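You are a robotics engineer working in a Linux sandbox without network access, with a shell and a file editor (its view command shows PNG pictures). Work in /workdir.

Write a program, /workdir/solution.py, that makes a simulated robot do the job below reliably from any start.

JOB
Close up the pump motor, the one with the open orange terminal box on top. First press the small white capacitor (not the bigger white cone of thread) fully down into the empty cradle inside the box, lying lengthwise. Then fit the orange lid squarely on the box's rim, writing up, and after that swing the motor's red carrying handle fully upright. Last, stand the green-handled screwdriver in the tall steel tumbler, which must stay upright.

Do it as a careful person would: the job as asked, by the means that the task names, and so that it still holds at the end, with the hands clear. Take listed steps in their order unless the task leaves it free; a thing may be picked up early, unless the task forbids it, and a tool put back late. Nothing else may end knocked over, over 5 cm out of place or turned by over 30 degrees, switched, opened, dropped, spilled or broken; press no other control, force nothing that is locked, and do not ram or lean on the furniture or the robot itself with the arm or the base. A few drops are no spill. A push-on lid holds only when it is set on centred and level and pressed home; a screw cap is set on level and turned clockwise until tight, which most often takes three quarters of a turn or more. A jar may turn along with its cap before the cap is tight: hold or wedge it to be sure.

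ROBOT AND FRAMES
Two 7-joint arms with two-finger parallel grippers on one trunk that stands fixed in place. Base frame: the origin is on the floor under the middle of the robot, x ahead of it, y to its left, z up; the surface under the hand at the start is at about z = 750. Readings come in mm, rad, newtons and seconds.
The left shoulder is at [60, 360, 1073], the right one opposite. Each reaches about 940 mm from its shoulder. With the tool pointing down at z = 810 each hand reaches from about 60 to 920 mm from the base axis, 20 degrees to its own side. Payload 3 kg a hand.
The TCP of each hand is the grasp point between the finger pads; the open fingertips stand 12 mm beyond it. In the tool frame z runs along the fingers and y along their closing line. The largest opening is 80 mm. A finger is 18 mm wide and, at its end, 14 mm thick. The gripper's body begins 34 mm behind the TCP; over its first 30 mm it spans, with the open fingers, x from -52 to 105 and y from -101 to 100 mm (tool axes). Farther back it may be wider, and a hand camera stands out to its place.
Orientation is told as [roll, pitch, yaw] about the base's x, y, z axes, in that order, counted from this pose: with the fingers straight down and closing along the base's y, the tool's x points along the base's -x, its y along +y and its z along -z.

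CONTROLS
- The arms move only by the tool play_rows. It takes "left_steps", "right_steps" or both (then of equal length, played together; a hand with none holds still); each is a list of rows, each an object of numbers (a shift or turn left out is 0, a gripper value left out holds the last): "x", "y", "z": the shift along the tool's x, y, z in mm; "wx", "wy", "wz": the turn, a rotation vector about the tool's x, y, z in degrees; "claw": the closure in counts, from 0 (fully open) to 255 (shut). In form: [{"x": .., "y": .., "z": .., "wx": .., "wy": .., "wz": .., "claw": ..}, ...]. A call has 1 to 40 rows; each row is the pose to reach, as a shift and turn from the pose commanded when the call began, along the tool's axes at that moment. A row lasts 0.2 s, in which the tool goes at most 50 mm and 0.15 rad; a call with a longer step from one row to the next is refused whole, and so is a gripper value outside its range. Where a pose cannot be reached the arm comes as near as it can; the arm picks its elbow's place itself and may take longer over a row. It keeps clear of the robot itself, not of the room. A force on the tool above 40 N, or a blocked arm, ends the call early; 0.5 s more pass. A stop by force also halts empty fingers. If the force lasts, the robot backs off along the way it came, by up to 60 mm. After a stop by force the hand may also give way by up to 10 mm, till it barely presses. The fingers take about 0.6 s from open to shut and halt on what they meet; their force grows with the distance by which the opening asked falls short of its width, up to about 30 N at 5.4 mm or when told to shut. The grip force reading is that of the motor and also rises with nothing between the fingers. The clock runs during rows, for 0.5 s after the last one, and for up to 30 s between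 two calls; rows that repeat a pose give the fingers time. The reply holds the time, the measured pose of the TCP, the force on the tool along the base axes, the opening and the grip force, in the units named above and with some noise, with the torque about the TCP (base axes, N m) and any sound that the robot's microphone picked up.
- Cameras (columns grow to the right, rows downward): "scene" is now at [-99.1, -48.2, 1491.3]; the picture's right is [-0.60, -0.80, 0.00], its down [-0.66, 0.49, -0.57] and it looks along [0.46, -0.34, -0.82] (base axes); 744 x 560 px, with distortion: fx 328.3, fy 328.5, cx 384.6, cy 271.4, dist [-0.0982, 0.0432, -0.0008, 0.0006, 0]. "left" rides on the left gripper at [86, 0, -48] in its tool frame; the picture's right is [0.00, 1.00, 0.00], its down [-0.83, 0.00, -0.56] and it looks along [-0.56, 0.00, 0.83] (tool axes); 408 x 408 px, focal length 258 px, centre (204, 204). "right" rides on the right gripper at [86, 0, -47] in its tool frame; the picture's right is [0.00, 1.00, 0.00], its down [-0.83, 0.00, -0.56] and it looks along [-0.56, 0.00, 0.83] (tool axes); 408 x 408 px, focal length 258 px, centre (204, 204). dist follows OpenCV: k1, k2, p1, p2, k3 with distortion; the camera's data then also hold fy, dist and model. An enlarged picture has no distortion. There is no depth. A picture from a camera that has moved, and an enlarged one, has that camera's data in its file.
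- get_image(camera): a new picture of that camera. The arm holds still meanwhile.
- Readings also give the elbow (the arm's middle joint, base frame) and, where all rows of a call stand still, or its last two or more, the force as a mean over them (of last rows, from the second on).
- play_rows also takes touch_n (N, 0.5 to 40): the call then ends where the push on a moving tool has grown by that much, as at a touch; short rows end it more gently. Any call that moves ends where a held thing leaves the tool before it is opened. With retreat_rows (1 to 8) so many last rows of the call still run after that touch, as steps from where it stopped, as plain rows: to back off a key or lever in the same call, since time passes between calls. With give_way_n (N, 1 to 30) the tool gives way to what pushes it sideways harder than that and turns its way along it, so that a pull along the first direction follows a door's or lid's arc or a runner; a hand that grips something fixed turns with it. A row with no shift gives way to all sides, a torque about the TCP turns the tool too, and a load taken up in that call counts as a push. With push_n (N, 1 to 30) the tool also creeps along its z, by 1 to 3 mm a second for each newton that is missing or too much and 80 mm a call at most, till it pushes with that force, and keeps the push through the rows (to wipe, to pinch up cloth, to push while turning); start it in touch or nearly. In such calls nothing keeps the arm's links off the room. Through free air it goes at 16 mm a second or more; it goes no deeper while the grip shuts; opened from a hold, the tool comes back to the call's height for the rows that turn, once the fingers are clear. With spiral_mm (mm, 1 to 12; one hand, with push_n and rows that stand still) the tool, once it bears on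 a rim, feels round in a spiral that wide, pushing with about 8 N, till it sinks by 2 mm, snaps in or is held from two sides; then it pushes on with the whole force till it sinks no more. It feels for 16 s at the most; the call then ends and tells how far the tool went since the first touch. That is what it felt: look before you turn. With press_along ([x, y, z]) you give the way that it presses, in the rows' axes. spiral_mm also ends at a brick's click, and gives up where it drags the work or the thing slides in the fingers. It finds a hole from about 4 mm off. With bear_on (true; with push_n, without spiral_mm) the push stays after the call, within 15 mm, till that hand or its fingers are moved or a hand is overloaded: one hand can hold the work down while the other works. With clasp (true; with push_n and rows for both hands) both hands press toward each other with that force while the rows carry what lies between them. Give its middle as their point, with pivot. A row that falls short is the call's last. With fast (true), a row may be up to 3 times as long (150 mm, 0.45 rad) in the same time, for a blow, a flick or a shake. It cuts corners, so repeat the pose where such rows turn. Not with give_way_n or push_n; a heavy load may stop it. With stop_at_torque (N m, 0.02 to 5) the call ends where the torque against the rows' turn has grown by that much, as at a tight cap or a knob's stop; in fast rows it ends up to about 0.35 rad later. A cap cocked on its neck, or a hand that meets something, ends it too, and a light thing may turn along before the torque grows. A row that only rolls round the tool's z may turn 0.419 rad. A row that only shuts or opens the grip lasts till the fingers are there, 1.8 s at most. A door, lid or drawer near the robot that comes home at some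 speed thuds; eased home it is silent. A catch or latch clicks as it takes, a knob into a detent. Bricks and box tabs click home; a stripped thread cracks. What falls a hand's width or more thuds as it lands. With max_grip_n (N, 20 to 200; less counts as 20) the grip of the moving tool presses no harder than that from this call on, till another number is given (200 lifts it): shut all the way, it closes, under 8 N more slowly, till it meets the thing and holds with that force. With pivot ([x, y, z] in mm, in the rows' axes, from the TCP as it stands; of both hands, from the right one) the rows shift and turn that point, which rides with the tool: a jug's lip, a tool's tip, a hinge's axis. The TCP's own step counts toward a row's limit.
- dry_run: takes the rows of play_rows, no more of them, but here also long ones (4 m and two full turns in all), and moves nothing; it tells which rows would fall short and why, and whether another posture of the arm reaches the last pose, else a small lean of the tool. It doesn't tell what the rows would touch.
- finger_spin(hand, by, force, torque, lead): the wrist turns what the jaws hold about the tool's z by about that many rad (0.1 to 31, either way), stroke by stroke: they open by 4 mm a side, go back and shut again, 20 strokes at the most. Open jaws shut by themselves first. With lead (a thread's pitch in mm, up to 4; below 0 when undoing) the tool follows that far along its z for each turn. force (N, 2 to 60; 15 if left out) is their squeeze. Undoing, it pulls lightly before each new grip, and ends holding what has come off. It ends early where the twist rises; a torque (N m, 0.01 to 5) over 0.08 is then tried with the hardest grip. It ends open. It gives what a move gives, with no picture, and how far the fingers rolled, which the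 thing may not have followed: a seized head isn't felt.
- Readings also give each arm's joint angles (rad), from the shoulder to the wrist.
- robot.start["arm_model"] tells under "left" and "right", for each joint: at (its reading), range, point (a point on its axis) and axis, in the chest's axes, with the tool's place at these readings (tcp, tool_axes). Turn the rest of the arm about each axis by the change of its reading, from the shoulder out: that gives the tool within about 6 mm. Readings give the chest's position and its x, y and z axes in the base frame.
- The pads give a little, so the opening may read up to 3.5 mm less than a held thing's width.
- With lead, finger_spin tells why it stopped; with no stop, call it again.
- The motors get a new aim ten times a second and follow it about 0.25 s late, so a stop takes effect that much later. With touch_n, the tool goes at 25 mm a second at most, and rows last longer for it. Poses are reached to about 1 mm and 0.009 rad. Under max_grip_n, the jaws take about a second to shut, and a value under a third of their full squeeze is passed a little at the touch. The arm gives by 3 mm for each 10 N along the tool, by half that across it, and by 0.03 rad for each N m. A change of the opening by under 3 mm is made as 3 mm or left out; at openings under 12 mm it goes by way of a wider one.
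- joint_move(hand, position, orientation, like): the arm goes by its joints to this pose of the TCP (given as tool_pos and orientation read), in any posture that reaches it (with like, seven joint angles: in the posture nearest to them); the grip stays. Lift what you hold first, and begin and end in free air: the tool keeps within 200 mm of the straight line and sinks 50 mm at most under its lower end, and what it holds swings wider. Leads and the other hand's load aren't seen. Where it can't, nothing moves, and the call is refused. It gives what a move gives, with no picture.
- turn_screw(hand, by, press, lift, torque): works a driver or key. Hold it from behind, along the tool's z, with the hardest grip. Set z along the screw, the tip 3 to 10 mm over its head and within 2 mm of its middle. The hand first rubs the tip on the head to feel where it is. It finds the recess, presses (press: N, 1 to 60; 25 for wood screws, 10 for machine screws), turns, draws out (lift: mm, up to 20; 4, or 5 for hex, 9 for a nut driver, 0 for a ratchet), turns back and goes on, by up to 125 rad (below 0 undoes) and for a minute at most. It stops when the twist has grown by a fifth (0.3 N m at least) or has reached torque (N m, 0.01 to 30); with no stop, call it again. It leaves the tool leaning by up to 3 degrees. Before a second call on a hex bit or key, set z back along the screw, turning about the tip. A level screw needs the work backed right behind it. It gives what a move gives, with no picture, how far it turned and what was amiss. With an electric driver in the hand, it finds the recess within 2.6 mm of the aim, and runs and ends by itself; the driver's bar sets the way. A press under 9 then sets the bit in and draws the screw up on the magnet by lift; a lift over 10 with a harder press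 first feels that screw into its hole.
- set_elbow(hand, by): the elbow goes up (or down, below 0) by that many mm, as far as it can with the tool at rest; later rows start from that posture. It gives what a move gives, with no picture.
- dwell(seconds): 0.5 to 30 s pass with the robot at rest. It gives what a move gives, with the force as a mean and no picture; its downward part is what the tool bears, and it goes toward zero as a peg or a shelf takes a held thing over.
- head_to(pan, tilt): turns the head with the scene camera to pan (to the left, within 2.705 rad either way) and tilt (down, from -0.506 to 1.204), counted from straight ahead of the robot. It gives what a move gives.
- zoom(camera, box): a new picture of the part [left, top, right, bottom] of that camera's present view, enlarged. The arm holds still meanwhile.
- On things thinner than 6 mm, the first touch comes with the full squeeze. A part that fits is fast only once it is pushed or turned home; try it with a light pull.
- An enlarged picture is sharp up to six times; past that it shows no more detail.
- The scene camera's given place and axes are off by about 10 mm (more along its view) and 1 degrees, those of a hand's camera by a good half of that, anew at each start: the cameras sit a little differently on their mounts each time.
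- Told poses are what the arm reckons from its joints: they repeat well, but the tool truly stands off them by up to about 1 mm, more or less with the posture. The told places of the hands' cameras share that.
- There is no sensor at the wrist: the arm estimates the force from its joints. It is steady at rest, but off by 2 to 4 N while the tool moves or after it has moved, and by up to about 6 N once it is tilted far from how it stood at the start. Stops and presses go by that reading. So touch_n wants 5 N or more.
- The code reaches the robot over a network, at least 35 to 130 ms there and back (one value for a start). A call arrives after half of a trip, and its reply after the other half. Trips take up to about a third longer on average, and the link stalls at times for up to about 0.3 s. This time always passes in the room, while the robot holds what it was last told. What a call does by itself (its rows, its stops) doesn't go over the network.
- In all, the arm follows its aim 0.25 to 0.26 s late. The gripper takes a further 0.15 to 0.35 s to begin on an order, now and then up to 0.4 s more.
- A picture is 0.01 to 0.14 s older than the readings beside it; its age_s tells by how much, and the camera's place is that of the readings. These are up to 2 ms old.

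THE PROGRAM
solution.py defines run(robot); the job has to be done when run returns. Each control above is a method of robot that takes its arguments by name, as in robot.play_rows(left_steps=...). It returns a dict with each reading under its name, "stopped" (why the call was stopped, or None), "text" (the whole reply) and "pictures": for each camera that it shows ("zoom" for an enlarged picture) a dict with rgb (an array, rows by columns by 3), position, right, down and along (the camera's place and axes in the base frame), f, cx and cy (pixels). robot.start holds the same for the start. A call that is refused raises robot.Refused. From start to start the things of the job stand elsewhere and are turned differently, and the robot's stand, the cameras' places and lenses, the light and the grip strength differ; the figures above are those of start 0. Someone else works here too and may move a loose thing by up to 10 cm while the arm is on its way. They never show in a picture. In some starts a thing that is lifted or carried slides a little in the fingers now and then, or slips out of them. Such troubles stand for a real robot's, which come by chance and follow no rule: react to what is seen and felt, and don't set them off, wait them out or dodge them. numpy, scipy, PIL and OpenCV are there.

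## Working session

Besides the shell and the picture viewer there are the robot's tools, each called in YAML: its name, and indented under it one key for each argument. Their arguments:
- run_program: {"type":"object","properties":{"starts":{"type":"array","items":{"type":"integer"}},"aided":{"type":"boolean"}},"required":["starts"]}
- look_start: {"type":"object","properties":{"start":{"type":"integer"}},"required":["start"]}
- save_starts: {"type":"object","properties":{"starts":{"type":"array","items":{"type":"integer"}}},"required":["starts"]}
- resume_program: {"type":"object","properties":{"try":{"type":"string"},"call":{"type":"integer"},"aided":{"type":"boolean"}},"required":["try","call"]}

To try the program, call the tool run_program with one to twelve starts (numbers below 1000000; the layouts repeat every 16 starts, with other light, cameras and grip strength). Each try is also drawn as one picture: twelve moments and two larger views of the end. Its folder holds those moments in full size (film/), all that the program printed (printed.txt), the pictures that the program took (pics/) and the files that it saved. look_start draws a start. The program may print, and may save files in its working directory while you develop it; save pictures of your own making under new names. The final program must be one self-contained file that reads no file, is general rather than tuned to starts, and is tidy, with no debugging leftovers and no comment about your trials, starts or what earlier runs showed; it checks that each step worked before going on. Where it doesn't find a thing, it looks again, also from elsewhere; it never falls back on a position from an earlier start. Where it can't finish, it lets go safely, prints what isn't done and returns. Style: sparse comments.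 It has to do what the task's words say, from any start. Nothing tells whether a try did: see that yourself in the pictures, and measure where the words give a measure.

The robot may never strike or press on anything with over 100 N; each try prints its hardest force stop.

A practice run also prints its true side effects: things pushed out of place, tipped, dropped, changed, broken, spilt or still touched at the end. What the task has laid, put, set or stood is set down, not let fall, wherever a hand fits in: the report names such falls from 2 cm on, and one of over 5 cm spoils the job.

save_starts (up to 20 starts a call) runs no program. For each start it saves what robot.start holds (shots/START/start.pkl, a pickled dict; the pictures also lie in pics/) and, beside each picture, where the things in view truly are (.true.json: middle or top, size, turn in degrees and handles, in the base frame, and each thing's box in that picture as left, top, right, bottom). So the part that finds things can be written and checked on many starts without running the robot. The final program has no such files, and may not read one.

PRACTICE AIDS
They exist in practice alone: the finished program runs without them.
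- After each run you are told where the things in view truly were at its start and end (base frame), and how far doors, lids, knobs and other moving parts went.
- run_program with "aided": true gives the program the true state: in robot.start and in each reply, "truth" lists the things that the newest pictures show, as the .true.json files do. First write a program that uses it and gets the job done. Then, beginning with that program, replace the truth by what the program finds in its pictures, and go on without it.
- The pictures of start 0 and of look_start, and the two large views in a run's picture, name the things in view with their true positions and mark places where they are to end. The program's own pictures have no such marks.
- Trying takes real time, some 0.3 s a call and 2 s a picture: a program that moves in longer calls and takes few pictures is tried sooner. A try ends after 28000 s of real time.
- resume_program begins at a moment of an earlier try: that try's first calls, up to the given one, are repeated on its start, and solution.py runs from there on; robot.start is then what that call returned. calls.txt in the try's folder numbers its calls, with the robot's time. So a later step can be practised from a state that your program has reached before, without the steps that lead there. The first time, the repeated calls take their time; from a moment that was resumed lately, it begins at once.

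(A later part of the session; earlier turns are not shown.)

View /workdir/pics/m0.png

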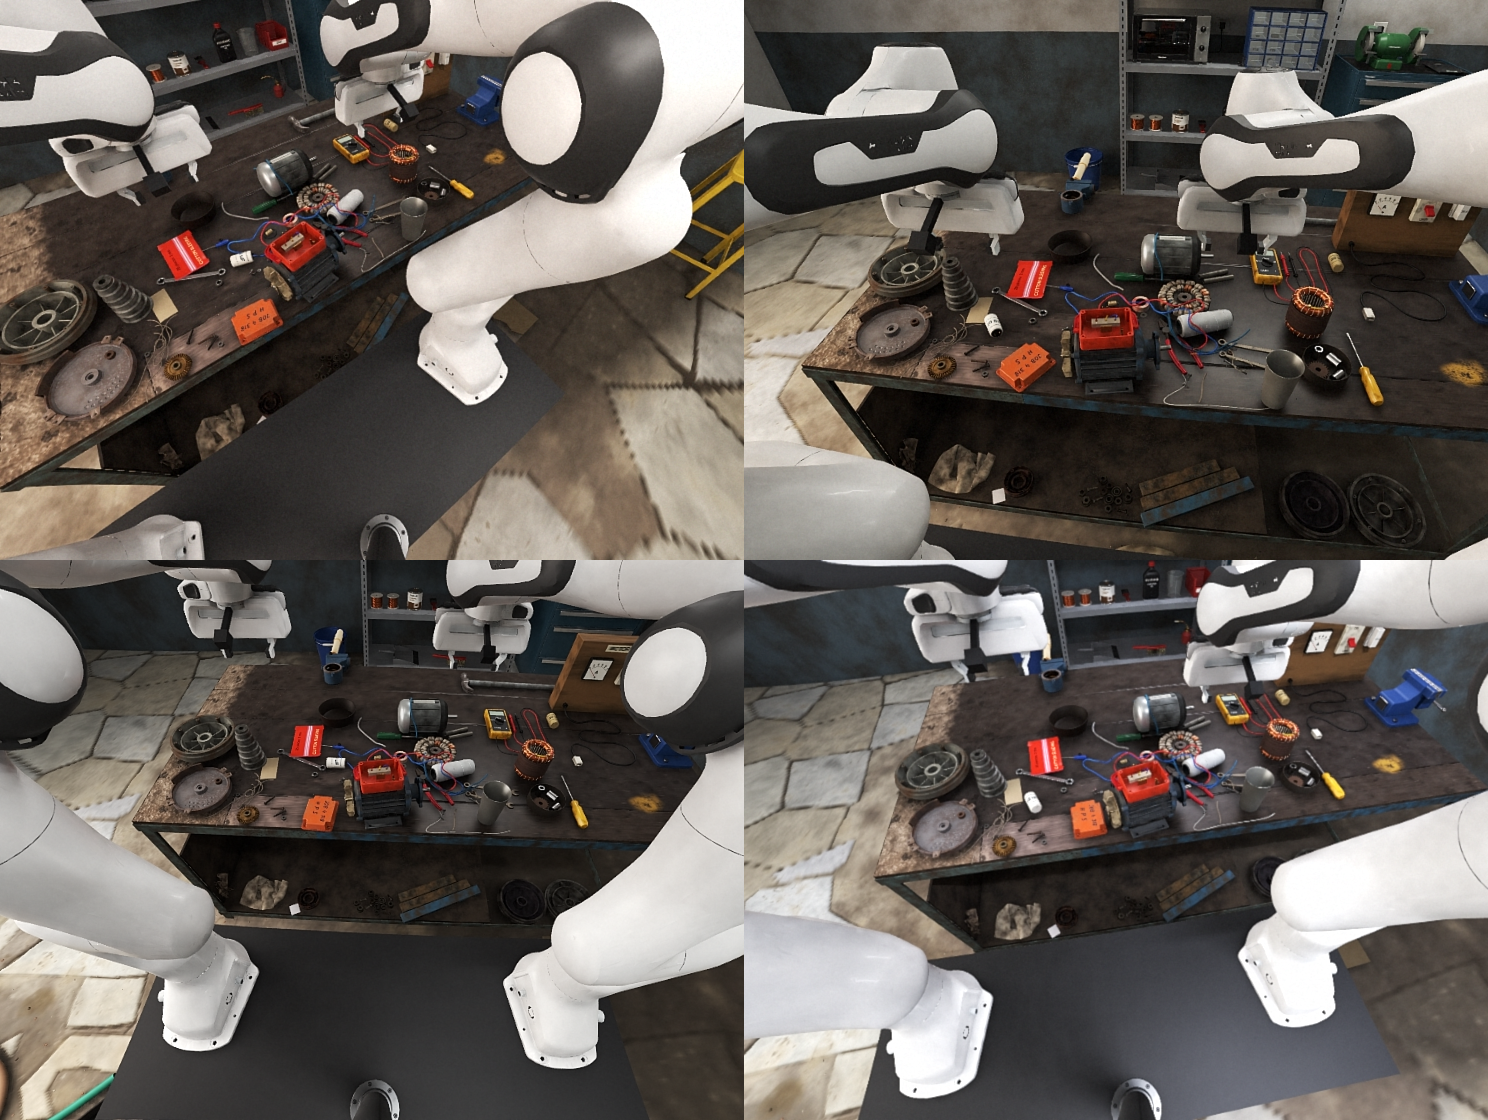

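```bash
cd /workdir && mkdir -p dev && cat > dev/base.py <<'E'
import numpy as np, cv2, math, pickle
from scipy.spatial.transform import Rotation as Rot
R0=np.diag([-1.,1.,-1.])
def rpy2R(o): return Rot.from_euler('xyz',o).as_matrix()@R0
def R2rpy(R): return Rot.from_matrix(R@R0.T).as_euler('xyz')
def Rz(d): return Rot.from_euler('z',d,degrees=True).as_matrix()
def Ry(d): return Rot.from_euler('y',d,degrees=True).as_matrix()
def Rx(d): return Rot.from_euler('x',d,degrees=True).as_matrix()
def down(yaw,pitch=0,roll=0): return Rz(yaw)@Ry(pitch)@Rx(roll)@R0
class B:
    def __init__(s,robot):
        s.r=robot; s.last=robot.start; s.n=0
    def pose(s,h):
        return np.array(s.last[h+'_tool_pos'],float), rpy2R(s.last[h+'_orientation'])
    def upd(s,r):
        if 'left_tool_pos' in r: s.last=r
        return r
    def rows(s,h,p,R,step=35,ang=0.12,claw=None):
        p0,Ra=s.pose(h)
        d=Ra.T@(np.array(p,float)-p0); w=Rot.from_matrix(Ra.T@R).as_rotvec()
        n=max(1,int(math.ceil(max(np.linalg.norm(d)/step,np.linalg.norm(w)/ang))))
        out=[]
        for i in range(1,n+1):
            a=d*i/n; b=np.degrees(w*i/n)
            row=dict(x=a[0],y=a[1],z=a[2],wx=b[0],wy=b[1],wz=b[2])
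            row={k:float(v) for k,v in row.items()}
            if claw is not None: row['claw']=claw
            out.append(row)
        return out
    def move(s,h,p,R=None,step=35,ang=0.12,claw=None,**kw):
        if R is None: R=s.pose(h)[1]
        while True:
            rows=s.rows(h,p,R,step,ang,claw)
            r=s.upd(s.r.play_rows(**{h+'_steps':rows[:40]},**kw))
            if len(rows)<=40 or r['stopped']: break
        q,Q=s.pose(h)
        print(h,'move',np.round(p,1),'->',q,'angerr %.2f'%np.degrees(Rot.from_matrix(Q.T@R).magnitude()),r['stopped'],r[h+'_force'],r[h+'_opening'],r[h+'_joint angles'])
        return r
    def grip(s,h,c,**kw):
        r=s.upd(s.r.play_rows(**{h+'_steps':[{'claw':c}]},**kw))
        print(h,'grip',c,r[h+'_opening'],r[h+'_grip_force'],r[h+'_force'],r['stopped'])
        return r
    def pic(s,c,name=None,box=None):
        r=s.r.zoom(camera=c,box=box) if box is not None else s.r.get_image(camera=c)
        p=r['pictures']['zoom' if box is not None else c]
        if name:
            pickle.dump(dict(p,truth=r.get('truth')),open(name+'.pkl','wb')); cv2.imwrite(name+'.png',p['rgb'][:,:,::-1])
        return p
    def truth(s):
        T={}
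        t=s.r.start['truth']
        return t
E
cat dev/base.py > solution.py; cat >> solution.py <<'E'
def run(robot):
    b=B(robot)
    print(type(robot.start['truth']), str(robot.start['truth'])[:600])
    # box
    c=np.array([429,-179,902.])
    b.move('right',[445,-520,1150],down(0))
    r=b.move('left',c+[20,0,110],down(11,20))
    print(r['text']); print(r.keys(), r['pictures'].keys())
    b.pic('left','a_box0')
    p=b.pic('left','a_box0z',[104,104,304,304]); print({k:(v if k!='rgb' else v.shape) for k,v in p.items()})
    b.move('left',c+[60,10,110],down(11,34))
    b.pic('left','a_box1')
    b.pic('left','a_box1z',[104,104,304,304])
    b.move('left',c+[0,0,70],down(11,0))
    b.pic('left','a_box2')
    b.move('left',c+[0,60,70],down(-70,0))
    b.pic('left','a_box3')
    b.move('left',[385,20,1000],down(0,0))
    b.move('left',[385,10,860],down(0,0))
    b.pic('left','a_lid')
    b.move('left',[385,10,1000],down(0,0))
    b.move('left',[585,-30,1000],down(0,0))
    b.move('left',[585,-30,850],down(0,0))
    b.pic('left','a_cap')
    b.move('left',[585,-30,1000],down(0,0))
    b.move('left',[700,-200,1000],down(0,0))
    b.move('left',[720,-220,900],down(0,0))
    b.pic('left','a_sd')
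    b.move('left',[600,100,1100],down(0,0))
    b.pic('scene','a_s1',[240,200,360,320])
    b.pic('scene','a_s2',[220,140,460,340])
E
```

```text
(no output)
```

run_program:
  starts: [0]
  aided: true

```text
start 0: the program ran to its end; ended at 27 s after 25 calls; force stops 0; side effects: none; picture: runs/002_start0/film.png
truly, at the start (base frame, mm): new capacitor middle [585.0, -54.0, 766.0], turned -105.0 degrees; capacitor cradle top [415.0, -182.0, 869.0], turned -79.0 degrees; terminal box lid middle [385.0, -5.0, 763.0], turned -94.0 degrees; terminal box rim top [429.0, -179.0, 902.0], turned -79.0 degrees; carrying handle middle [486.0, -168.0, 862.0], turned to -110.0 degrees (shut -110.0, open 0.0); green screwdriver middle [750.0, -239.0, 760.0], turned -90.0 degrees; steel tumbler middle [383.0, -504.0, 807.0], turned 90.0 degrees; motor fan middle [416.0, -110.0, 812.0], turned to 0.0 degrees (shut 0.0, open 360.0); thin wire offcut middle [484.0, -470.0, 757.0]; thin wire offcut middle [475.0, -471.0, 755.0]; black motor cable middle [495.0, -144.0, 809.0]; long tie bolt middle [464.0, -468.0, 753.0], turned -126.0 degrees; white thread cone middle [578.0, -397.0, 777.0], turned -69.0 degrees; rusty 12 mm nut middle [506.0, -459.0, 753.0], turned -21.0 degrees; thick cotton string middle [399.0, -392.0, 752.0]; lid screw middle [424.0, -362.0, 753.0], turned -68.0 degrees
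truly, at the end (base frame, mm): new capacitor middle [585.0, -54.0, 766.0], turned -105.0 degrees; capacitor cradle top [415.0, -182.0, 869.0], turned -79.0 degrees; terminal box lid middle [385.0, -5.0, 763.0], turned -94.0 degrees; terminal box rim top [429.0, -179.0, 902.0], turned -79.0 degrees; carrying handle middle [486.0, -168.0, 862.0], turned to -110.0 degrees (shut -110.0, open 0.0); green screwdriver middle [750.0, -239.0, 760.0], turned -90.0 degrees; steel tumbler middle [383.0, -504.0, 807.0], turned 90.0 degrees; stepped coil former middle [613.0, 249.0, 817.0], turned -90.0 degrees; ring spanner middle [623.0, 91.0, 754.0], turned 65.0 degrees; shaft seal middle [556.0, 33.0, 753.0], turned -90.0 degrees; insulating paper scrap middle [584.0, 188.0, 751.0], its own corners [[533.0, 207.0, 750.0], [539.0, 157.0, 750.0], [636.0, 170.0, 750.0], [630.0, 219.0, 750.0]], 100% lying open; red sleeving packet middle [716.0, 87.0, 755.0]; small blue screwdriver middle [693.0, 5.0, 754.0], turned 79.0 degrees; cotton string middle [479.0, 204.0, 752.0]; casing bolt middle [446.0, 152.0, 753.0], turned -34.0 degrees; lid screw middle [539.0, -54.0, 753.0], turned -118.0 degrees
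truly, parts that move: carrying handle turns from -110 (shut) to 0 (open) degrees: -110 at the start, -110 to -110 on the way, -110 at the end; motor fan turns from 0 (shut) to 360 (open) degrees: 0 at the start, 0 to 0 on the way, 0 at the end; pliers handle turns from 0 (shut) to 30 (open) degrees: -0 at the start, -0 to -0 on the way, -0 at the end
2], [-0.0002, 0.0002, 1.0]]
head pan, tilt: [-0.637, 0.96]
dict_keys(['stopped', 'text', 'time', 'left_tool_pos', 'left_orientation', 'left_force', 'left_ft_torque', 'left_opening', 'left_grip_force', 'left_joint angles', 'left_elbow', 'right_tool_pos', 'right_orientation', 'right_force', 'right_ft_torque', 'right_opening', 'right_grip_force', 'right_joint angles', 'right_elbow', "left joints allow a turn about the tool's z of", 'chest position', 'chest axes', 'head pan, tilt', 'truth', 'pictures']) dict_keys([])
{'position': array([ 385.8, -192.7, 1086.5]), 'right': array([-1.918e-01,  9.814e-01, -8.000e-04]), 'down': array([0.9504, 0.186 , 0.2492]), 'along': array([ 0.2447,  0.047 , -0.9685]), 'f': 526.9, 'cx': 204.0, 'cy': 204.0, 'age_s': 0.044, 'rgb': (408, 408, 3)}
left move [ 489. -169. 1012.] -> [ 489.7 -167.8 1010.9] angerr 0.25 None [-1.8, 2.5, -2.4] 79.9 [0.602, 0.726, 0.223, 1.182, 0.34, 1.592, 0.932]
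left move [ 429. -179.  972.] -> [ 428.5 -179.6  972.3] angerr 0.21 None [1.3, 1.5, -1.5] 79.9 [0.869, 0.414, 0.115, 1.765, -0.054, 0.963, 1.199]
left move [ 429. -119.  972.] -> [ 429.7 -118.9  972.3] angerr 0.32 None [-1.5, -0.7, -0.7] 79.9 [0.628, 0.288, 0.304, 1.969, -0.112, 0.901, -0.236]
left move [ 385   20 1000] -> [ 385.    20.3 1000.4] angerr 0.16 None [-0.8, 0.5, -1.7] 79.9 [0.576, -0.141, 0.229, 2.424, 0.042, 0.857, 0.778]
left move [385  10 860] -> [384.1   9.3 859.6] angerr 0.31 None [-1.5, -0.2, 0.4] 79.9 [0.581, 0.188, 0.232, 2.475, -0.094, 0.489, 0.89]
left move [ 385   10 1000] -> [ 385.5   11.5 1000. ] angerr 0.54 None [-1.1, 0.5, -2.3] 79.9 [0.562, -0.124, 0.255, 2.405, 0.051, 0.853, 0.787]
left move [ 585  -30 1000] -> [ 584.9  -31.  1001.4] angerr 0.20 None [-1.7, -0.2, 0.7] 79.9 [0.531, 0.387, 0.126, 1.726, -0.059, 1.033, 0.679]
left move [585 -30 850] -> [584.9 -30.8 849.8] angerr 0.45 None [-0.3, 1.3, -0.5] 79.9 [0.543, 0.609, 0.106, 1.799, -0.096, 0.738, 0.695]
left move [ 585  -30 1000] -> [585.4 -28.4 999.5] angerr 0.35 None [-0.7, 1.2, -2.4] 79.9 [0.52, 0.384, 0.131, 1.735, -0.051, 1.025, 0.67]
left move [ 700 -200 1000] -> [ 667.7 -151.9  999.4] angerr 0.27 None [-1.2, -0.2, -1.7] 79.9 [0.663, 1.094, 0.115, 0.534, -0.098, 1.517, 0.723]
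left move [ 720 -220  900] -> [ 668.  -152.7  997.1] angerr 0.27 None [-1.4, -0.9, -1.4] 79.9 [0.674, 1.101, 0.084, 0.527, -0.072, 1.517, 0.717]
left move [ 600  100 1100] -> [ 599.2  100.5 1099.4] angerr 0.29 None [0.7, 2.0, -1.5] 79.9 [0.408, 0.131, 0.044, 1.829, -0.009, 1.178, 0.456]
```

```bash
cd /workdir && ls runs/002_start0 runs/002_start0/*/ | head -70; head -c 3500 runs/002_start0/printed.txt; cat > dev/mont.py <<'E'
import sys
from PIL import Image
out=sys.argv[1]; cols=int(sys.argv[2]); sz=int(sys.argv[3]); fs=sys.argv[4:]
ims=[Image.open(f).convert('RGB') for f in fs]
ims=[i.resize((sz,int(sz*i.height/i.width)),Image.LANCZOS) for i in ims]
H=max(i.height for i in ims)
M=Image.new('RGB',(sz*cols,H*((len(ims)+cols-1)//cols)))
for k,i in enumerate(ims): M.paste(i,((k%cols)*sz,(k//cols)*H))
M.save(out)
E
```

```text
runs/002_start0:
a_box0.pkl
a_box0.png
a_box0z.pkl
a_box0z.png
a_box1.pkl
a_box1.png
a_box1z.pkl
a_box1z.png
a_box2.pkl
a_box2.png
a_box3.pkl
a_box3.png
a_cap.pkl
a_cap.png
a_lid.pkl
a_lid.png
a_s1.pkl
a_s1.png
a_s2.pkl
a_s2.png
a_sd.pkl
a_sd.png
calls.txt
film
film.png
pics
printed.txt
solution.py

runs/002_start0/film/:
00_0s.png
01_0s.png
02_5s.png
03_5s.png
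04_13s.png
05_13s.png
06_18s.png
07_18s.png
08_23s.png
09_23s.png
10_27s.png
11_27s.png

runs/002_start0/pics/:
000_left.json
000_left.png
000_right.json
000_right.png
000_scene.json
000_scene.png
003_left.json
003_left.png
004_zoom.json
004_zoom.png
006_left.json
006_left.png
007_zoom.json
007_zoom.png
010_left.json
010_left.png
012_left.json
012_left.png
016_left.json
016_left.png
021_left.json
021_left.png
026_left.json
026_left.png
028_zoom.json
<class 'list'> [{'name': 'new capacitor', 'centre': [585.0, -54.0, 766.0], 'size': [64.0, 31.0, 31.0], 'yaw': -105.0, 'tilt': 0, 'foot_top_z': [750.0, 781.0]}, {'name': 'capacitor cradle', 'top': [415.0, -182.0, 869.0], 'size': [72.0, 34.0], 'yaw': -79.0}, {'name': 'terminal box lid', 'centre': [385.0, -5.0, 763.0], 'size': [110.0, 86.0, 27.0], 'yaw': -94.0, 'tilt': 0, 'foot_top_z': [750.0, 777.0]}, {'name': 'terminal box rim', 'top': [429.0, -179.0, 902.0], 'size': [112.0, 88.0], 'yaw': -79.0}, {'name': 'carrying handle', 'centre': [486.0, -168.0, 862.0], 'handles': [[501.0, -165.0, 856.0]], 'moves': 'turns
right move [ 445 -520 1150] -> [ 445.1 -519.9 1149.6] angerr 0.18 None [0.4, 0.7, 0.6] 79.9 [-0.283, -0.447, -0.096, 2.321, -0.042, 1.267, -0.358]
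left move [ 449. -179. 1012.] -> [ 448.4 -179.9 1012.9] angerr 0.21 None [-2.0, 0.5, -3.0] 79.9 [0.714, 0.522, 0.192, 1.484, 0.215, 1.316, 1.011]
time: 3.2
left_tool_pos: [448.4, -179.9, 1012.9]
left_orientation: [0.0, 0.346, 0.194]
left_force: [-2.0, 0.5, -3.0]
left_ft_torque: [0.03, 0.02, 0.11]
left_opening: 79.9
left_grip_force: 0.1
left_joint angles: [0.714, 0.522, 0.192, 1.484, 0.215, 1.316, 1.011]
left_elbow: [222.1, 199.1, 1307.0]
right_tool_pos: [444.8, -519.4, 1150.0]
right_orientation: [0.0, 0.0, 0.0]
right_force: [-1.1, 0.4, 1.4]
right_ft_torque: [-0.11, -0.18, -0.01]
right_opening: 79.9
right_grip_force: 0.2
right_joint angles: [-0.283, -0.449, -0.094, 2.323, -0.044, 1.267, -0.354]
right_elbow: [-3.1, -350.3, 1393.0]
left joints allow a turn about the tool's z of: [5.236, -1.047]
chest position: [-0.2, 0.2, 1073.1]
chest axes: [[1.0, 0.0, 0.0002], [0.0, 1.0, -0.0002], [-0.0002, 0.0002, 1.0]]
head pan, tilt: [-0.637, 0.96]
dict_keys(['stopped', 'text', 'time', 'left_tool_pos', 'left_orientation', 'left_force', 'left_ft_torque', 'left_opening', 'left_grip_force', 'left_joint angles', 'left_elbow', 'right_tool_pos', 'right_orientation', 'right_force', 'right_ft_torque', 'right_opening', 'right_grip_force', 'right_joint angles', 'right_elbow', "left joints allow a turn about the tool's z of", 'chest position', 'chest axes', 'head pan, tilt', 'truth', 'pictures']) dict_keys([])
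{'position': array([ 385.8, -192.7, 1086.5]), 'right': array([-1.918e-01,  9.814e-01, -8.000e-04]), 'down': array([0.9504, 0.186 , 0.2492]), 'along': array([ 0.2447,  0.047 , -0.9685]), 'f': 526.9, 'cx': 204.0, 'cy': 204.0, 'age_s': 0.044, 'rgb': (408, 408, 3)}
left move [ 489. -169. 1012.] -> [ 489.7 -167.8 1010.9] angerr 0.25 None [-1.8, 2.5, -2.4] 79.9 [0.602, 0.726, 0.223, 1.182, 0.34, 1.592, 0.932]
left move [ 429. -179.  972.] -> [ 428.5 -179.6  972.3] angerr 0.21 None [1.3, 1.5, -1.5] 79.9 [0.869, 0.414, 0.115, 1.765, -0.054, 0.963, 1.199]
left move [ 429. -119.  972.] -> [ 429.7 -118.9  972.3] angerr 0.32 None [-1.5, -0.7, -0.7] 79.9 [0.628, 0.288, 0.304, 1.969, -0.112, 0.901, -0.236]
left move [ 385   20 1000] -> [ 385.    20.3 1000.4] angerr 0.16 None [-0.8, 0.5, -1.7] 79.9 [0.576, -0.141, 0.229, 2.424, 0.042, 0.857, 0.778]
left move [385  10 860] -> [384.1   9.3 859.6] angerr 0.31 None [-1.5, -0.2, 0.4] 79.9 [0.581, 0.188, 0.232, 2.475, -0.094, 0.489, 0.89]
left move [ 385   10 1000] -> [ 385.5   11.5 1000. ] angerr 0.54 None [-1.1, 0.5, -2.3] 79.9 [0.562, -0.124, 0.255, 2.405, 0.051, 0.853, 0.787]
left move [ 585  -30 1000] -> [ 584.9  -31.  1001.4] angerr 0.20 None [-1.7, -0.2, 0.7] 79.9 [0.531, 0.387, 0.126, 1.726, -0.059, 1.033, 0.679]
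left move [585 -30 850] -> [584.9 -30.8 849.8] angerr 0.45
```

```bash
cd /workdir/runs/002_start0 && python3 ../../dev/mont.py ../../pics/v.png 3 600 a_box0z.png a_box1z.png a_box2.png a_box3.png a_s1.png a_lid.png
```

```text
(no output)
```

View /workdir/pics/v.png

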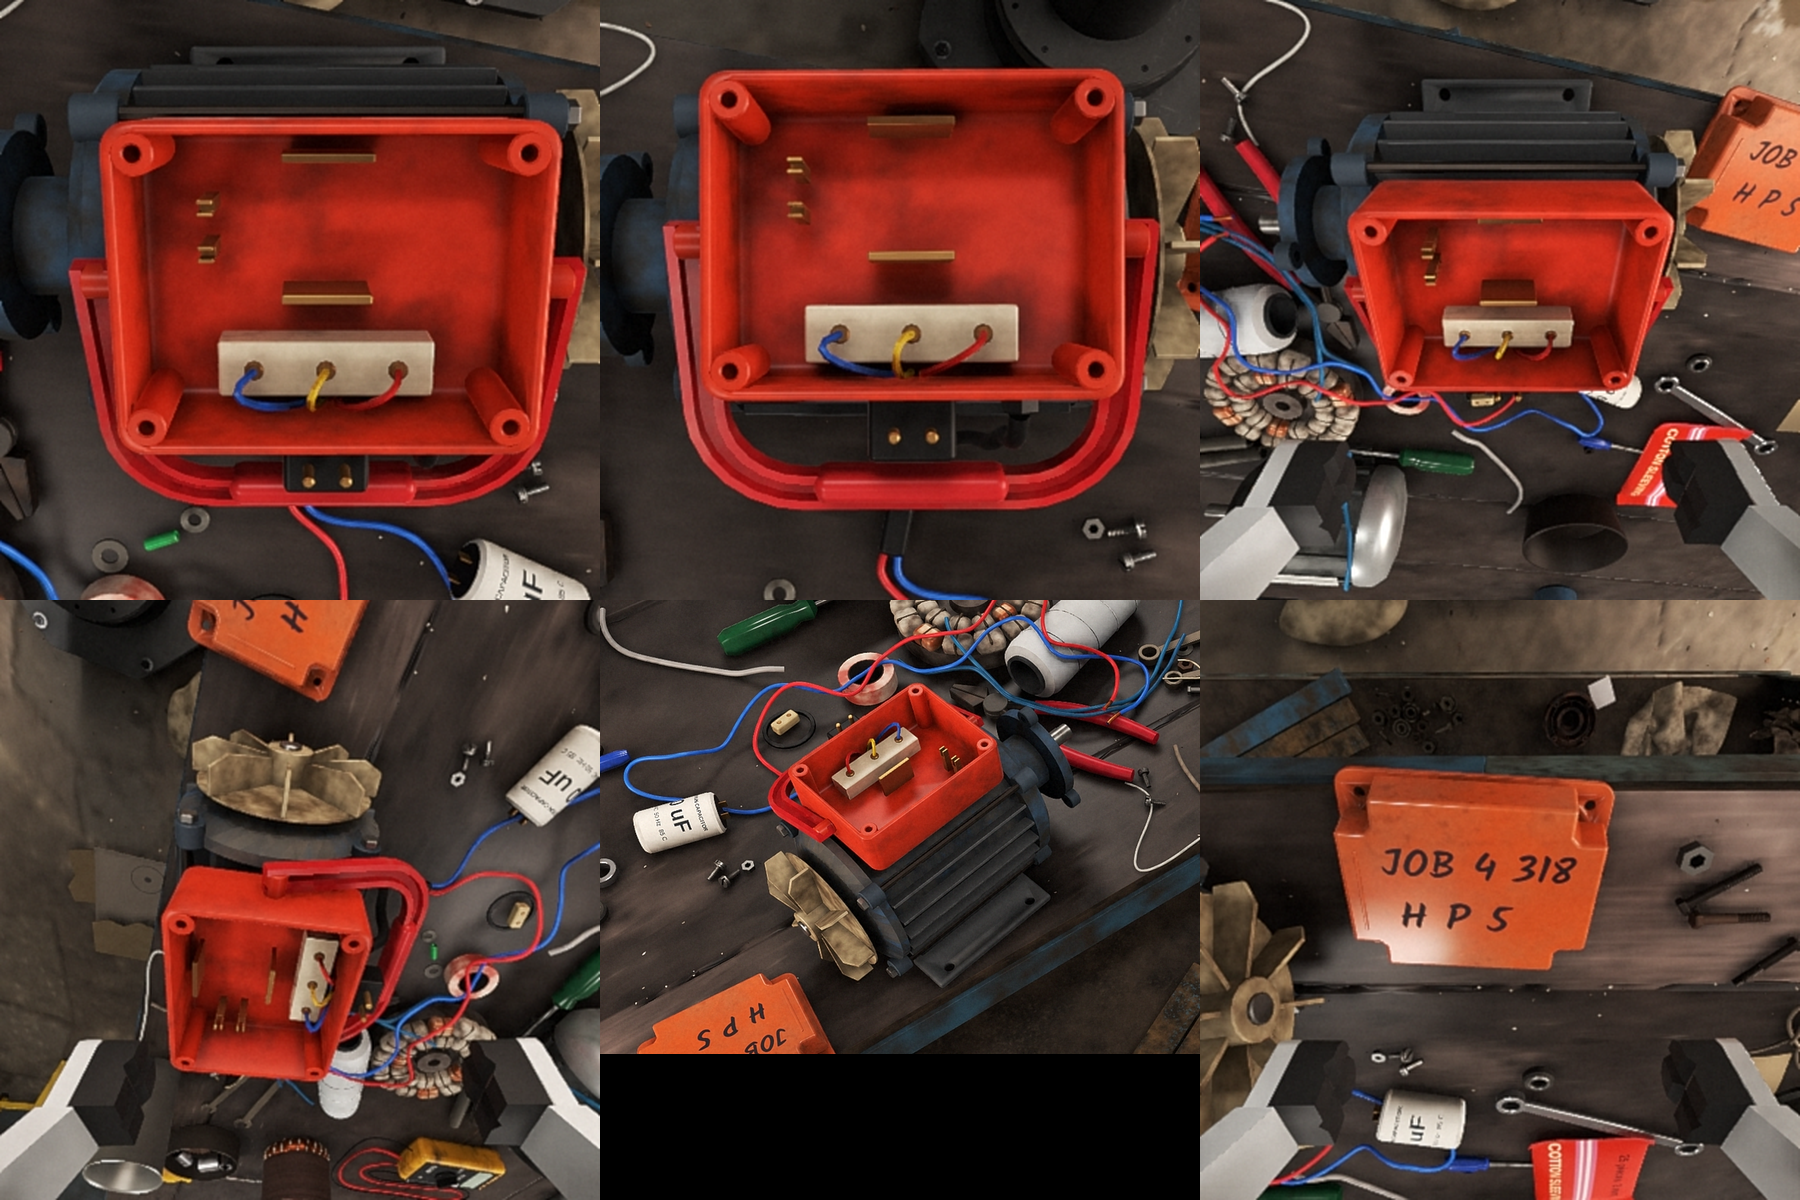

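```bash
cd /workdir && cat >> dev/base.py <<'E'
CAMP=np.array([86,0,-48.]); CAMA=np.array([-0.5623,0,0.827])
def lookpose(t,dist,yaw,tilt):
    # tilt: angle of the view from the vertical, forward positive
    R=down(yaw,34.2-tilt)
    a=R@CAMA
    return np.array(t,float)-a*dist-R@CAMP,R
E
cat dev/base.py > solution.py; cat >> solution.py <<'E'
def run(robot):
    b=B(robot)
    b.move('right',[445,-520,1150],down(0))
    L=np.array([496,191,763.])
    Z=[104,104,304,304]
    def v(t,d,yaw,tilt,name,box=Z):
        b.move('left',*lookpose(t,d,yaw,tilt)); b.pic('left',name,box)
    v(L,200,-4,0,'lid0')
    v(L,200,-4,45,'lid1')
    v(L,200,-4,60,'lid2')
    v(L,200,-49,55,'lid3')
    v(L,200,-94,60,'lid4')
    v(L,300,-94,20,'lid5')
    C=np.array([700,168,766.])
    Z=[154,154,254,254]
    v(C,300,0,20,'cap00',Z)
    v(C,200,0,0,'cap0',Z)
    v(C,200,0,45,'cap1',Z)
    v(C,250,60,45,'cap2',Z)
    v(C,300,0,20,'cap01',Z)
    S=np.array([850,-39,760.])
    Z=[74,74,334,334]
    v(S,300,-20,30,'sd0',Z)
    v(S,200,-10,25,'sd1',Z)
    b.move('left',[500,400,1150],down(0))
    b.move('right',[500,-200,1100],down(0))
    b.move('right',*lookpose(S,220,0,10)); b.pic('right','sd2',Z)
    b.move('right',*lookpose([586,32,862],250,11,0)); b.pic('right','h0',Z)
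    b.move('right',*lookpose([586,32,862],250,101,45)); b.pic('right','h1',Z)
    b.move('right',*lookpose([511,-286,864],250,0,0)); b.pic('right','t0',Z)
E
```

```text
(no output)
```

run_program:
  starts: [2]
  aided: true

```text
start 2: the program ran to its end; ended at 37 s after 37 calls; force stops 0; side effects: none; picture: runs/003_start2/film.png
truly, at the start (base frame, mm): new capacitor middle [700.0, 168.0, 766.0], turned -90.0 degrees; capacitor cradle top [515.0, 18.0, 869.0], turned -79.0 degrees; terminal box lid middle [496.0, 191.0, 763.0], turned -4.0 degrees; terminal box rim top [529.0, 21.0, 902.0], turned -79.0 degrees; carrying handle middle [586.0, 32.0, 862.0], turned to -110.0 degrees (shut -110.0, open 0.0); green screwdriver middle [850.0, -39.0, 760.0], turned -90.0 degrees; steel tumbler middle [511.0, -286.0, 807.0], turned -90.0 degrees; white thread cone middle [678.0, -197.0, 777.0], turned -69.0 degrees; teal wire middle [650.0, -188.0, 761.0]; red motor lead middle [704.0, -85.0, 776.0]; teal wire middle [647.0, -154.0, 760.0]; red pliers middle [622.0, -137.0, 756.0], turned -151.0 degrees; ceiling fan stator middle [767.0, -148.0, 765.0], turned -90.0 degrees; pliers handle middle [602.0, -121.0, 756.0], turned to -0.0 degrees (shut 0.0, open 30.0); rusty 12 mm nut middle [606.0, -259.0, 753.0], turned -21.0 degrees; 18 mm steel washer middle [626.0, -270.0, 751.0], turned -90.0 degrees
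truly, at the end (base frame, mm): new capacitor middle [700.0, 168.0, 766.0], turned -90.0 degrees; capacitor cradle top [515.0, 18.0, 869.0], turned -79.0 degrees; terminal box lid middle [496.0, 191.0, 763.0], turned -4.0 degrees; terminal box rim top [529.0, 21.0, 902.0], turned -79.0 degrees; carrying handle middle [586.0, 32.0, 862.0], turned to -110.0 degrees (shut -110.0, open 0.0); green screwdriver middle [850.0, -39.0, 760.0], turned -90.0 degrees; steel tumbler middle [511.0, -286.0, 807.0], turned -90.0 degrees; motor fan middle [516.0, 90.0, 812.0], turned to 0.0 degrees (shut 0.0, open 360.0); shaft seal middle [656.0, 233.0, 753.0], turned -90.0 degrees; lid screw middle [628.0, 139.0, 753.0], turned 62.0 degrees; lid screw middle [639.0, 146.0, 753.0], turned -118.0 degrees; casing bolt middle [496.0, 311.0, 753.0], turned 124.0 degrees; rusty casing bolt middle [514.0, 323.0, 753.0], turned 90.0 degrees; black motor cable middle [595.0, 56.0, 809.0]; casing bolt middle [546.0, 352.0, 753.0], turned -34.0 degrees; pump motor middle [533.0, 2.0, 826.0], turned -79.0 degrees
truly, parts that move: carrying handle turns from -110 (shut) to 0 (open) degrees: -110 at the start, -110 to -110 on the way, -110 at the end; pliers handle turns from 0 (shut) to 30 (open) degrees: -0 at the start, -0 to -0 on the way, -0 at the end; motor fan turns from 0 (shut) to 360 (open) degrees: 0 at the start, 0 to 0 on the way, 0 at the end
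4, 0.199, 0.592]
left move [421.3 196.2 857.2] -> [422.4 195.5 857.9] angerr 0.13 None [0.2, -1.0, 2.2] 80.2 [-0.236, 0.065, 0.496, 2.681, -1.911, 0.117, 2.072]
left move [452.4 241.1 863.4] -> [451.7 240.8 862.8] angerr 0.71 None [-0.2, -0.8, 0.8] 80.2 [-0.117, 0.26, 0.12, 2.412, -2.311, -0.342, 1.508]
left move [501.2 265.7 857.2] -> [489.2 260.5 856.5] angerr 9.94 None [0.1, 1.2, 1.7] 80.2 [-0.501, 0.562, 0.534, 2.058, -2.855, -0.574, 1.391]
left move [498.2 222.  977.3] -> [488.1 258.4 860.4] angerr 38.52 None [-1.1, 0.6, 0.3] 80.2 [-0.468, 0.534, 0.515, 2.068, -2.862, -0.569, 1.419]
left move [668.9 168.  980.3] -> [493.8 254.6 863.7] angerr 87.61 None [-1.3, -0.2, -0.2] 80.2 [-0.415, 0.517, 0.476, 2.054, -2.859, -0.569, 1.492]
left move [744.1 168.  878. ] -> [496.1 253.6 862.9] angerr 94.66 None [-0.7, 0.3, 1.3] 80.2 [-0.387, 0.518, 0.456, 2.044, -2.862, -0.572, 1.524]
left move [652.  168.  876.4] -> [561.9 217.  867.6] angerr 46.05 None [2.3, -0.9, 2.1] 80.2 [0.211, 0.531, -0.094, 1.873, -2.656, -0.562, 2.094]
left move [658.3  95.8 911.7] -> [565.1 212.3 868.5] angerr 101.70 None [3.2, -0.5, 0.4] 80.2 [0.323, 0.534, -0.223, 1.881, -2.552, -0.567, 2.087]
left move [668.9 168.  980.3] -> [565.1 212.5 868.7] angerr 51.66 None [3.1, -0.6, 0.3] 80.2 [0.321, 0.532, -0.22, 1.883, -2.552, -0.567, 2.086]
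left move [786.3 -15.8 965.6] -> [567.1 209.6 869.7] angerr 30.22 None [2.2, -0.3, 0.1] 80.2 [0.347, 0.539, -0.246, 1.873, -2.538, -0.574, 2.093]
left move [842.8 -37.7 880.1] -> [569.1 206.5 868.9] angerr 40.62 None [2.5, -0.6, 1.0] 80.2 [0.363, 0.541, -0.258, 1.874, -2.522, -0.564, 2.093]
left move [ 500  400 1150] -> [565.1 213.9 876.1] angerr 43.34 None [1.8, 0.0, 2.0] 80.2 [0.375, 0.515, -0.286, 1.901, -2.513, -0.567, 2.087]
right move [ 500 -200 1100] -> [ 500.3 -199.6 1100.2] angerr 0.16 None [-3.0, -1.5, -1.6] 80.2 [0.145, -0.264, 0.192, 2.278, 0.052, 1.124, 0.309]
right move [870.5 -39.  897.6] -> [749.9 -90.8 962.3] angerr 7.81 None [-1.5, 0.3, -0.9] 80.2 [0.298, 1.183, 0.178, 0.429, -0.059, 1.801, 0.382]
right move [ 629.3   40.4 1024. ] -> [727.4 -69.  973.1] angerr 17.34 None [0.3, -1.5, 0.8] 80.2 [0.323, 1.145, 0.187, 0.473, -0.045, 1.845, 0.393]
right move [ 601.9  -49.8 1007.7] -> [ 601.6  -50.6 1007.1] angerr 0.29 None [-0.5, 1.6, -1.0] 80.2 [0.106, 0.279, 0.4, 1.918, 0.093, 0.908, -1.332]
right move [ 555.1 -286.  1026. ] -> [ 555.1 -286.  1027.1] angerr 0.34 None [-1.1, -0.6, -0.8] 80.2 [0.056, 0.278, 0.073, 1.782, 0.051, 1.677, 0.124]
```

```bash
cd /workdir/runs/003_start2 && python3 ../../dev/mont.py ../../pics/v.png 3 560 lid0.png lid1.png lid2.png lid3.png h1.png t0.png
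```

```text
(no output)
```

View /workdir/pics/v.png

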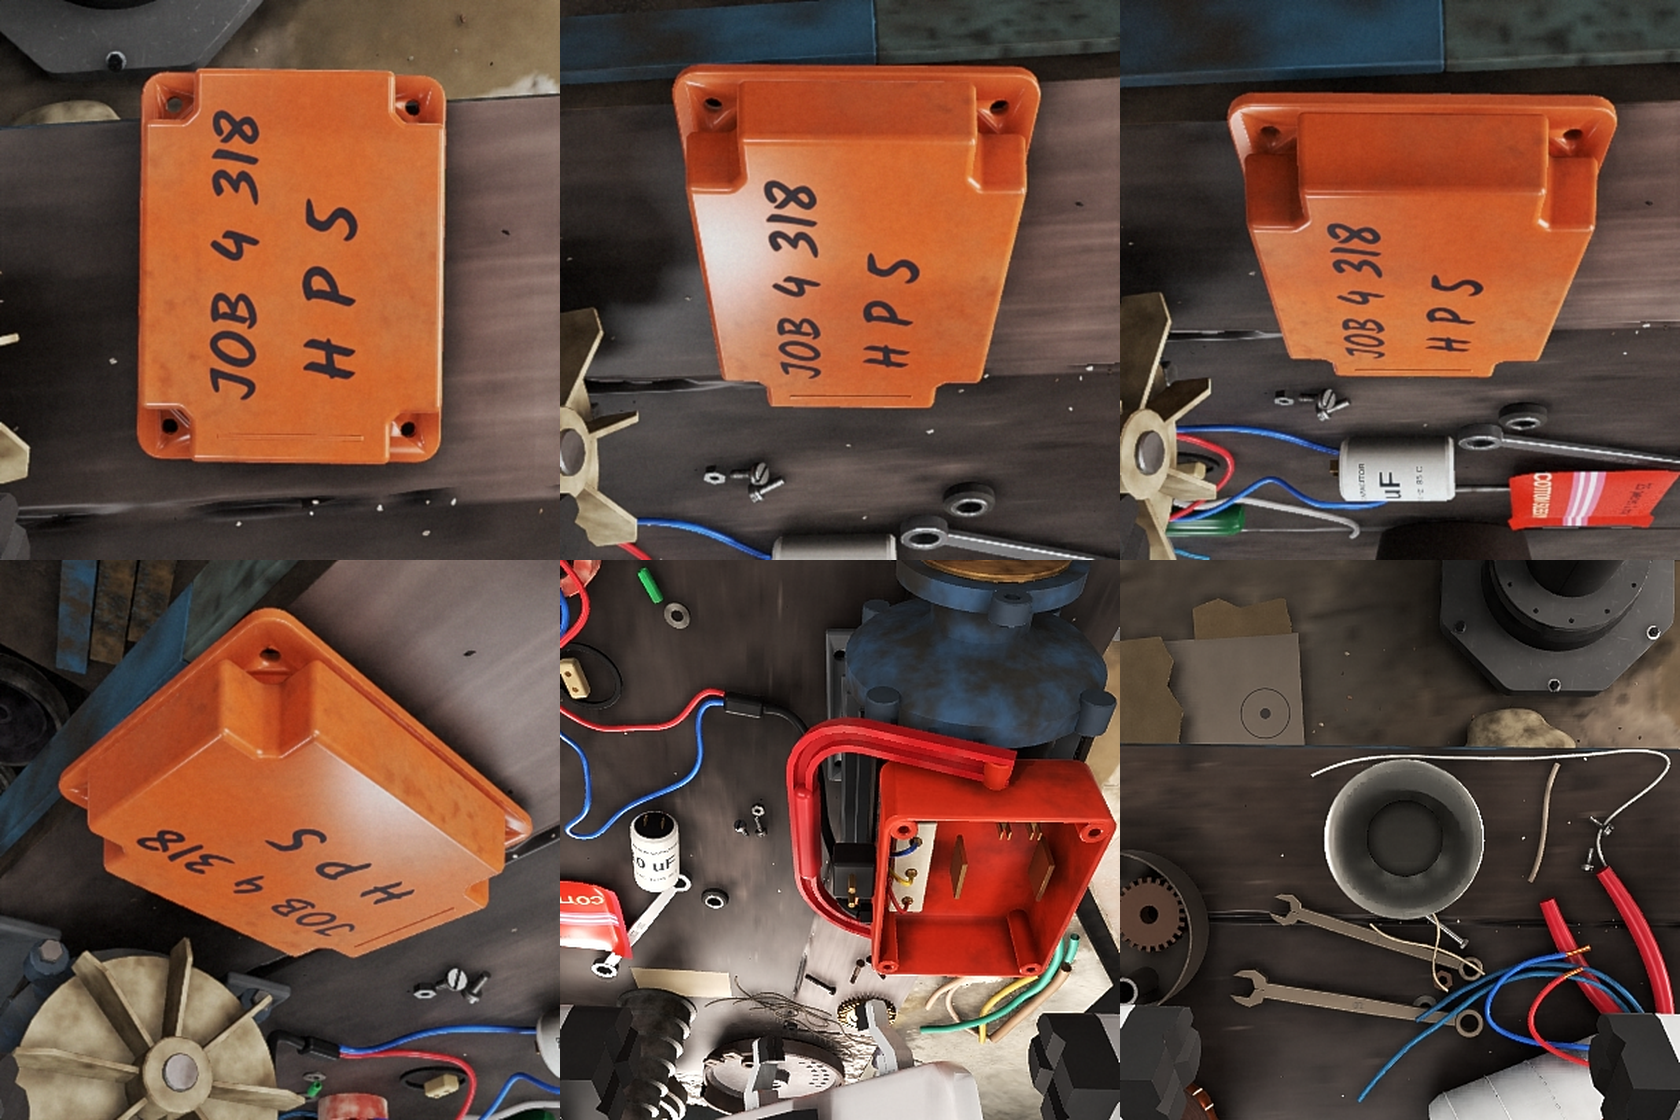

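```bash
cd /workdir && cat > dev/geo.py <<'E'
import numpy as np, cv2, pickle, json
def load(f):
    if f.endswith('.pkl'): return pickle.load(open(f,'rb'))
    d=json.load(open(f.replace('.png','.json'))); d={k:(np.array(v) if isinstance(v,list) else v) for k,v in d.items()}
    d['rgb']=cv2.imread(f)[:,:,::-1].copy(); return d
def proj(p,X):
    X=np.asarray(X,float)-p['position']
    z=X@p['along']; x=X@p['right']/z; y=X@p['down']/z
    if p.get('dist') is not None:
        k1,k2,p1,p2,k3=p['dist']; r2=x*x+y*y; g=1+k1*r2+k2*r2*r2+k3*r2**3
        x,y=x*g+2*p1*x*y+p2*(r2+2*x*x), y*g+p1*(r2+2*y*y)+2*p2*x*y
    return np.stack([p['cx']+p['f']*x,p['cy']+p.get('fy',p['f'])*y],-1)
def ray(p,uv):
    uv=np.asarray(uv,float)
    return p['along']+((uv[...,:1]-p['cx'])/p['f'])*p['right']+((uv[...,1:]-p['cy'])/p['f'])*p['down']
def hit(p,uv,z):
    d=ray(p,uv); return p['position']+d*((z-p['position'][2])/d[...,2:])
def tri(ps,uvs):
    A=np.zeros((3,3));b=np.zeros(3)
    for p,uv in zip(ps,uvs):
        d=ray(p,uv); d/=np.linalg.norm(d); M=np.eye(3)-np.outer(d,d); A+=M; b+=M@p['position']
    X=np.linalg.solve(A,b); return X,[np.round(proj(p,X)-uv,1) for p,uv in zip(ps,uvs)]
def ortho(p,c,yaw,hw,hh,s=5,grid=10):
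    a=np.radians(yaw); ex=np.array([np.cos(a),np.sin(a),0]); ey=np.array([-np.sin(a),np.cos(a),0])
    u,v=np.meshgrid(np.arange(-hw*s,hw*s+1)/s,-np.arange(-hh*s,hh*s+1)/s)
    X=np.array(c)+u[...,None]*ex+v[...,None]*ey
    uv=proj(p,X).astype(np.float32)
    im=cv2.remap(p['rgb'][:,:,::-1],uv[...,0],uv[...,1],cv2.INTER_CUBIC)
    if grid:
        o=im.copy()
        for g in range(-(hw//grid)*grid,hw+1,grid):
            cv2.line(o,(int((g+hw)*s),0),(int((g+hw)*s),9999),(0,255,0) if g else (255,255,0),1); cv2.putText(im,str(g),(int((g+hw)*s)+1,10),0,0.35,(255,255,255),1)
        for g in range(-(hh//grid)*grid,hh+1,grid):
            cv2.line(o,(0,int((hh-g)*s)),(9999,int((hh-g)*s)),(0,255,0) if g else (255,255,0),1); cv2.putText(im,str(g),(0,int((hh-g)*s)-2),0,0.35,(255,255,255),1)
        im=cv2.addWeighted(im,0.7,o,0.3,0)
    return im
E
python3 - <<'E'
import sys; sys.path.insert(0,'dev')
from geo import *
a=ortho(load('runs/003_start2/lid0.pkl'),[496,191,777],-4,65,52,6)
b=ortho(load('runs/003_start2/lid1.pkl'),[496,191,777],-4,65,52,6)
c=ortho(load('runs/002_start0/a_box0z.pkl'),[429,-179,902],-79,65,52,6)
d=ortho(load('runs/002_start0/a_box1z.pkl'),[429,-179,902],-79,65,52,6)
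cv2.imwrite('pics/v.png',np.vstack([np.hstack([a,b]),np.hstack([c,d])]))
E
```

```text
(no output)
```

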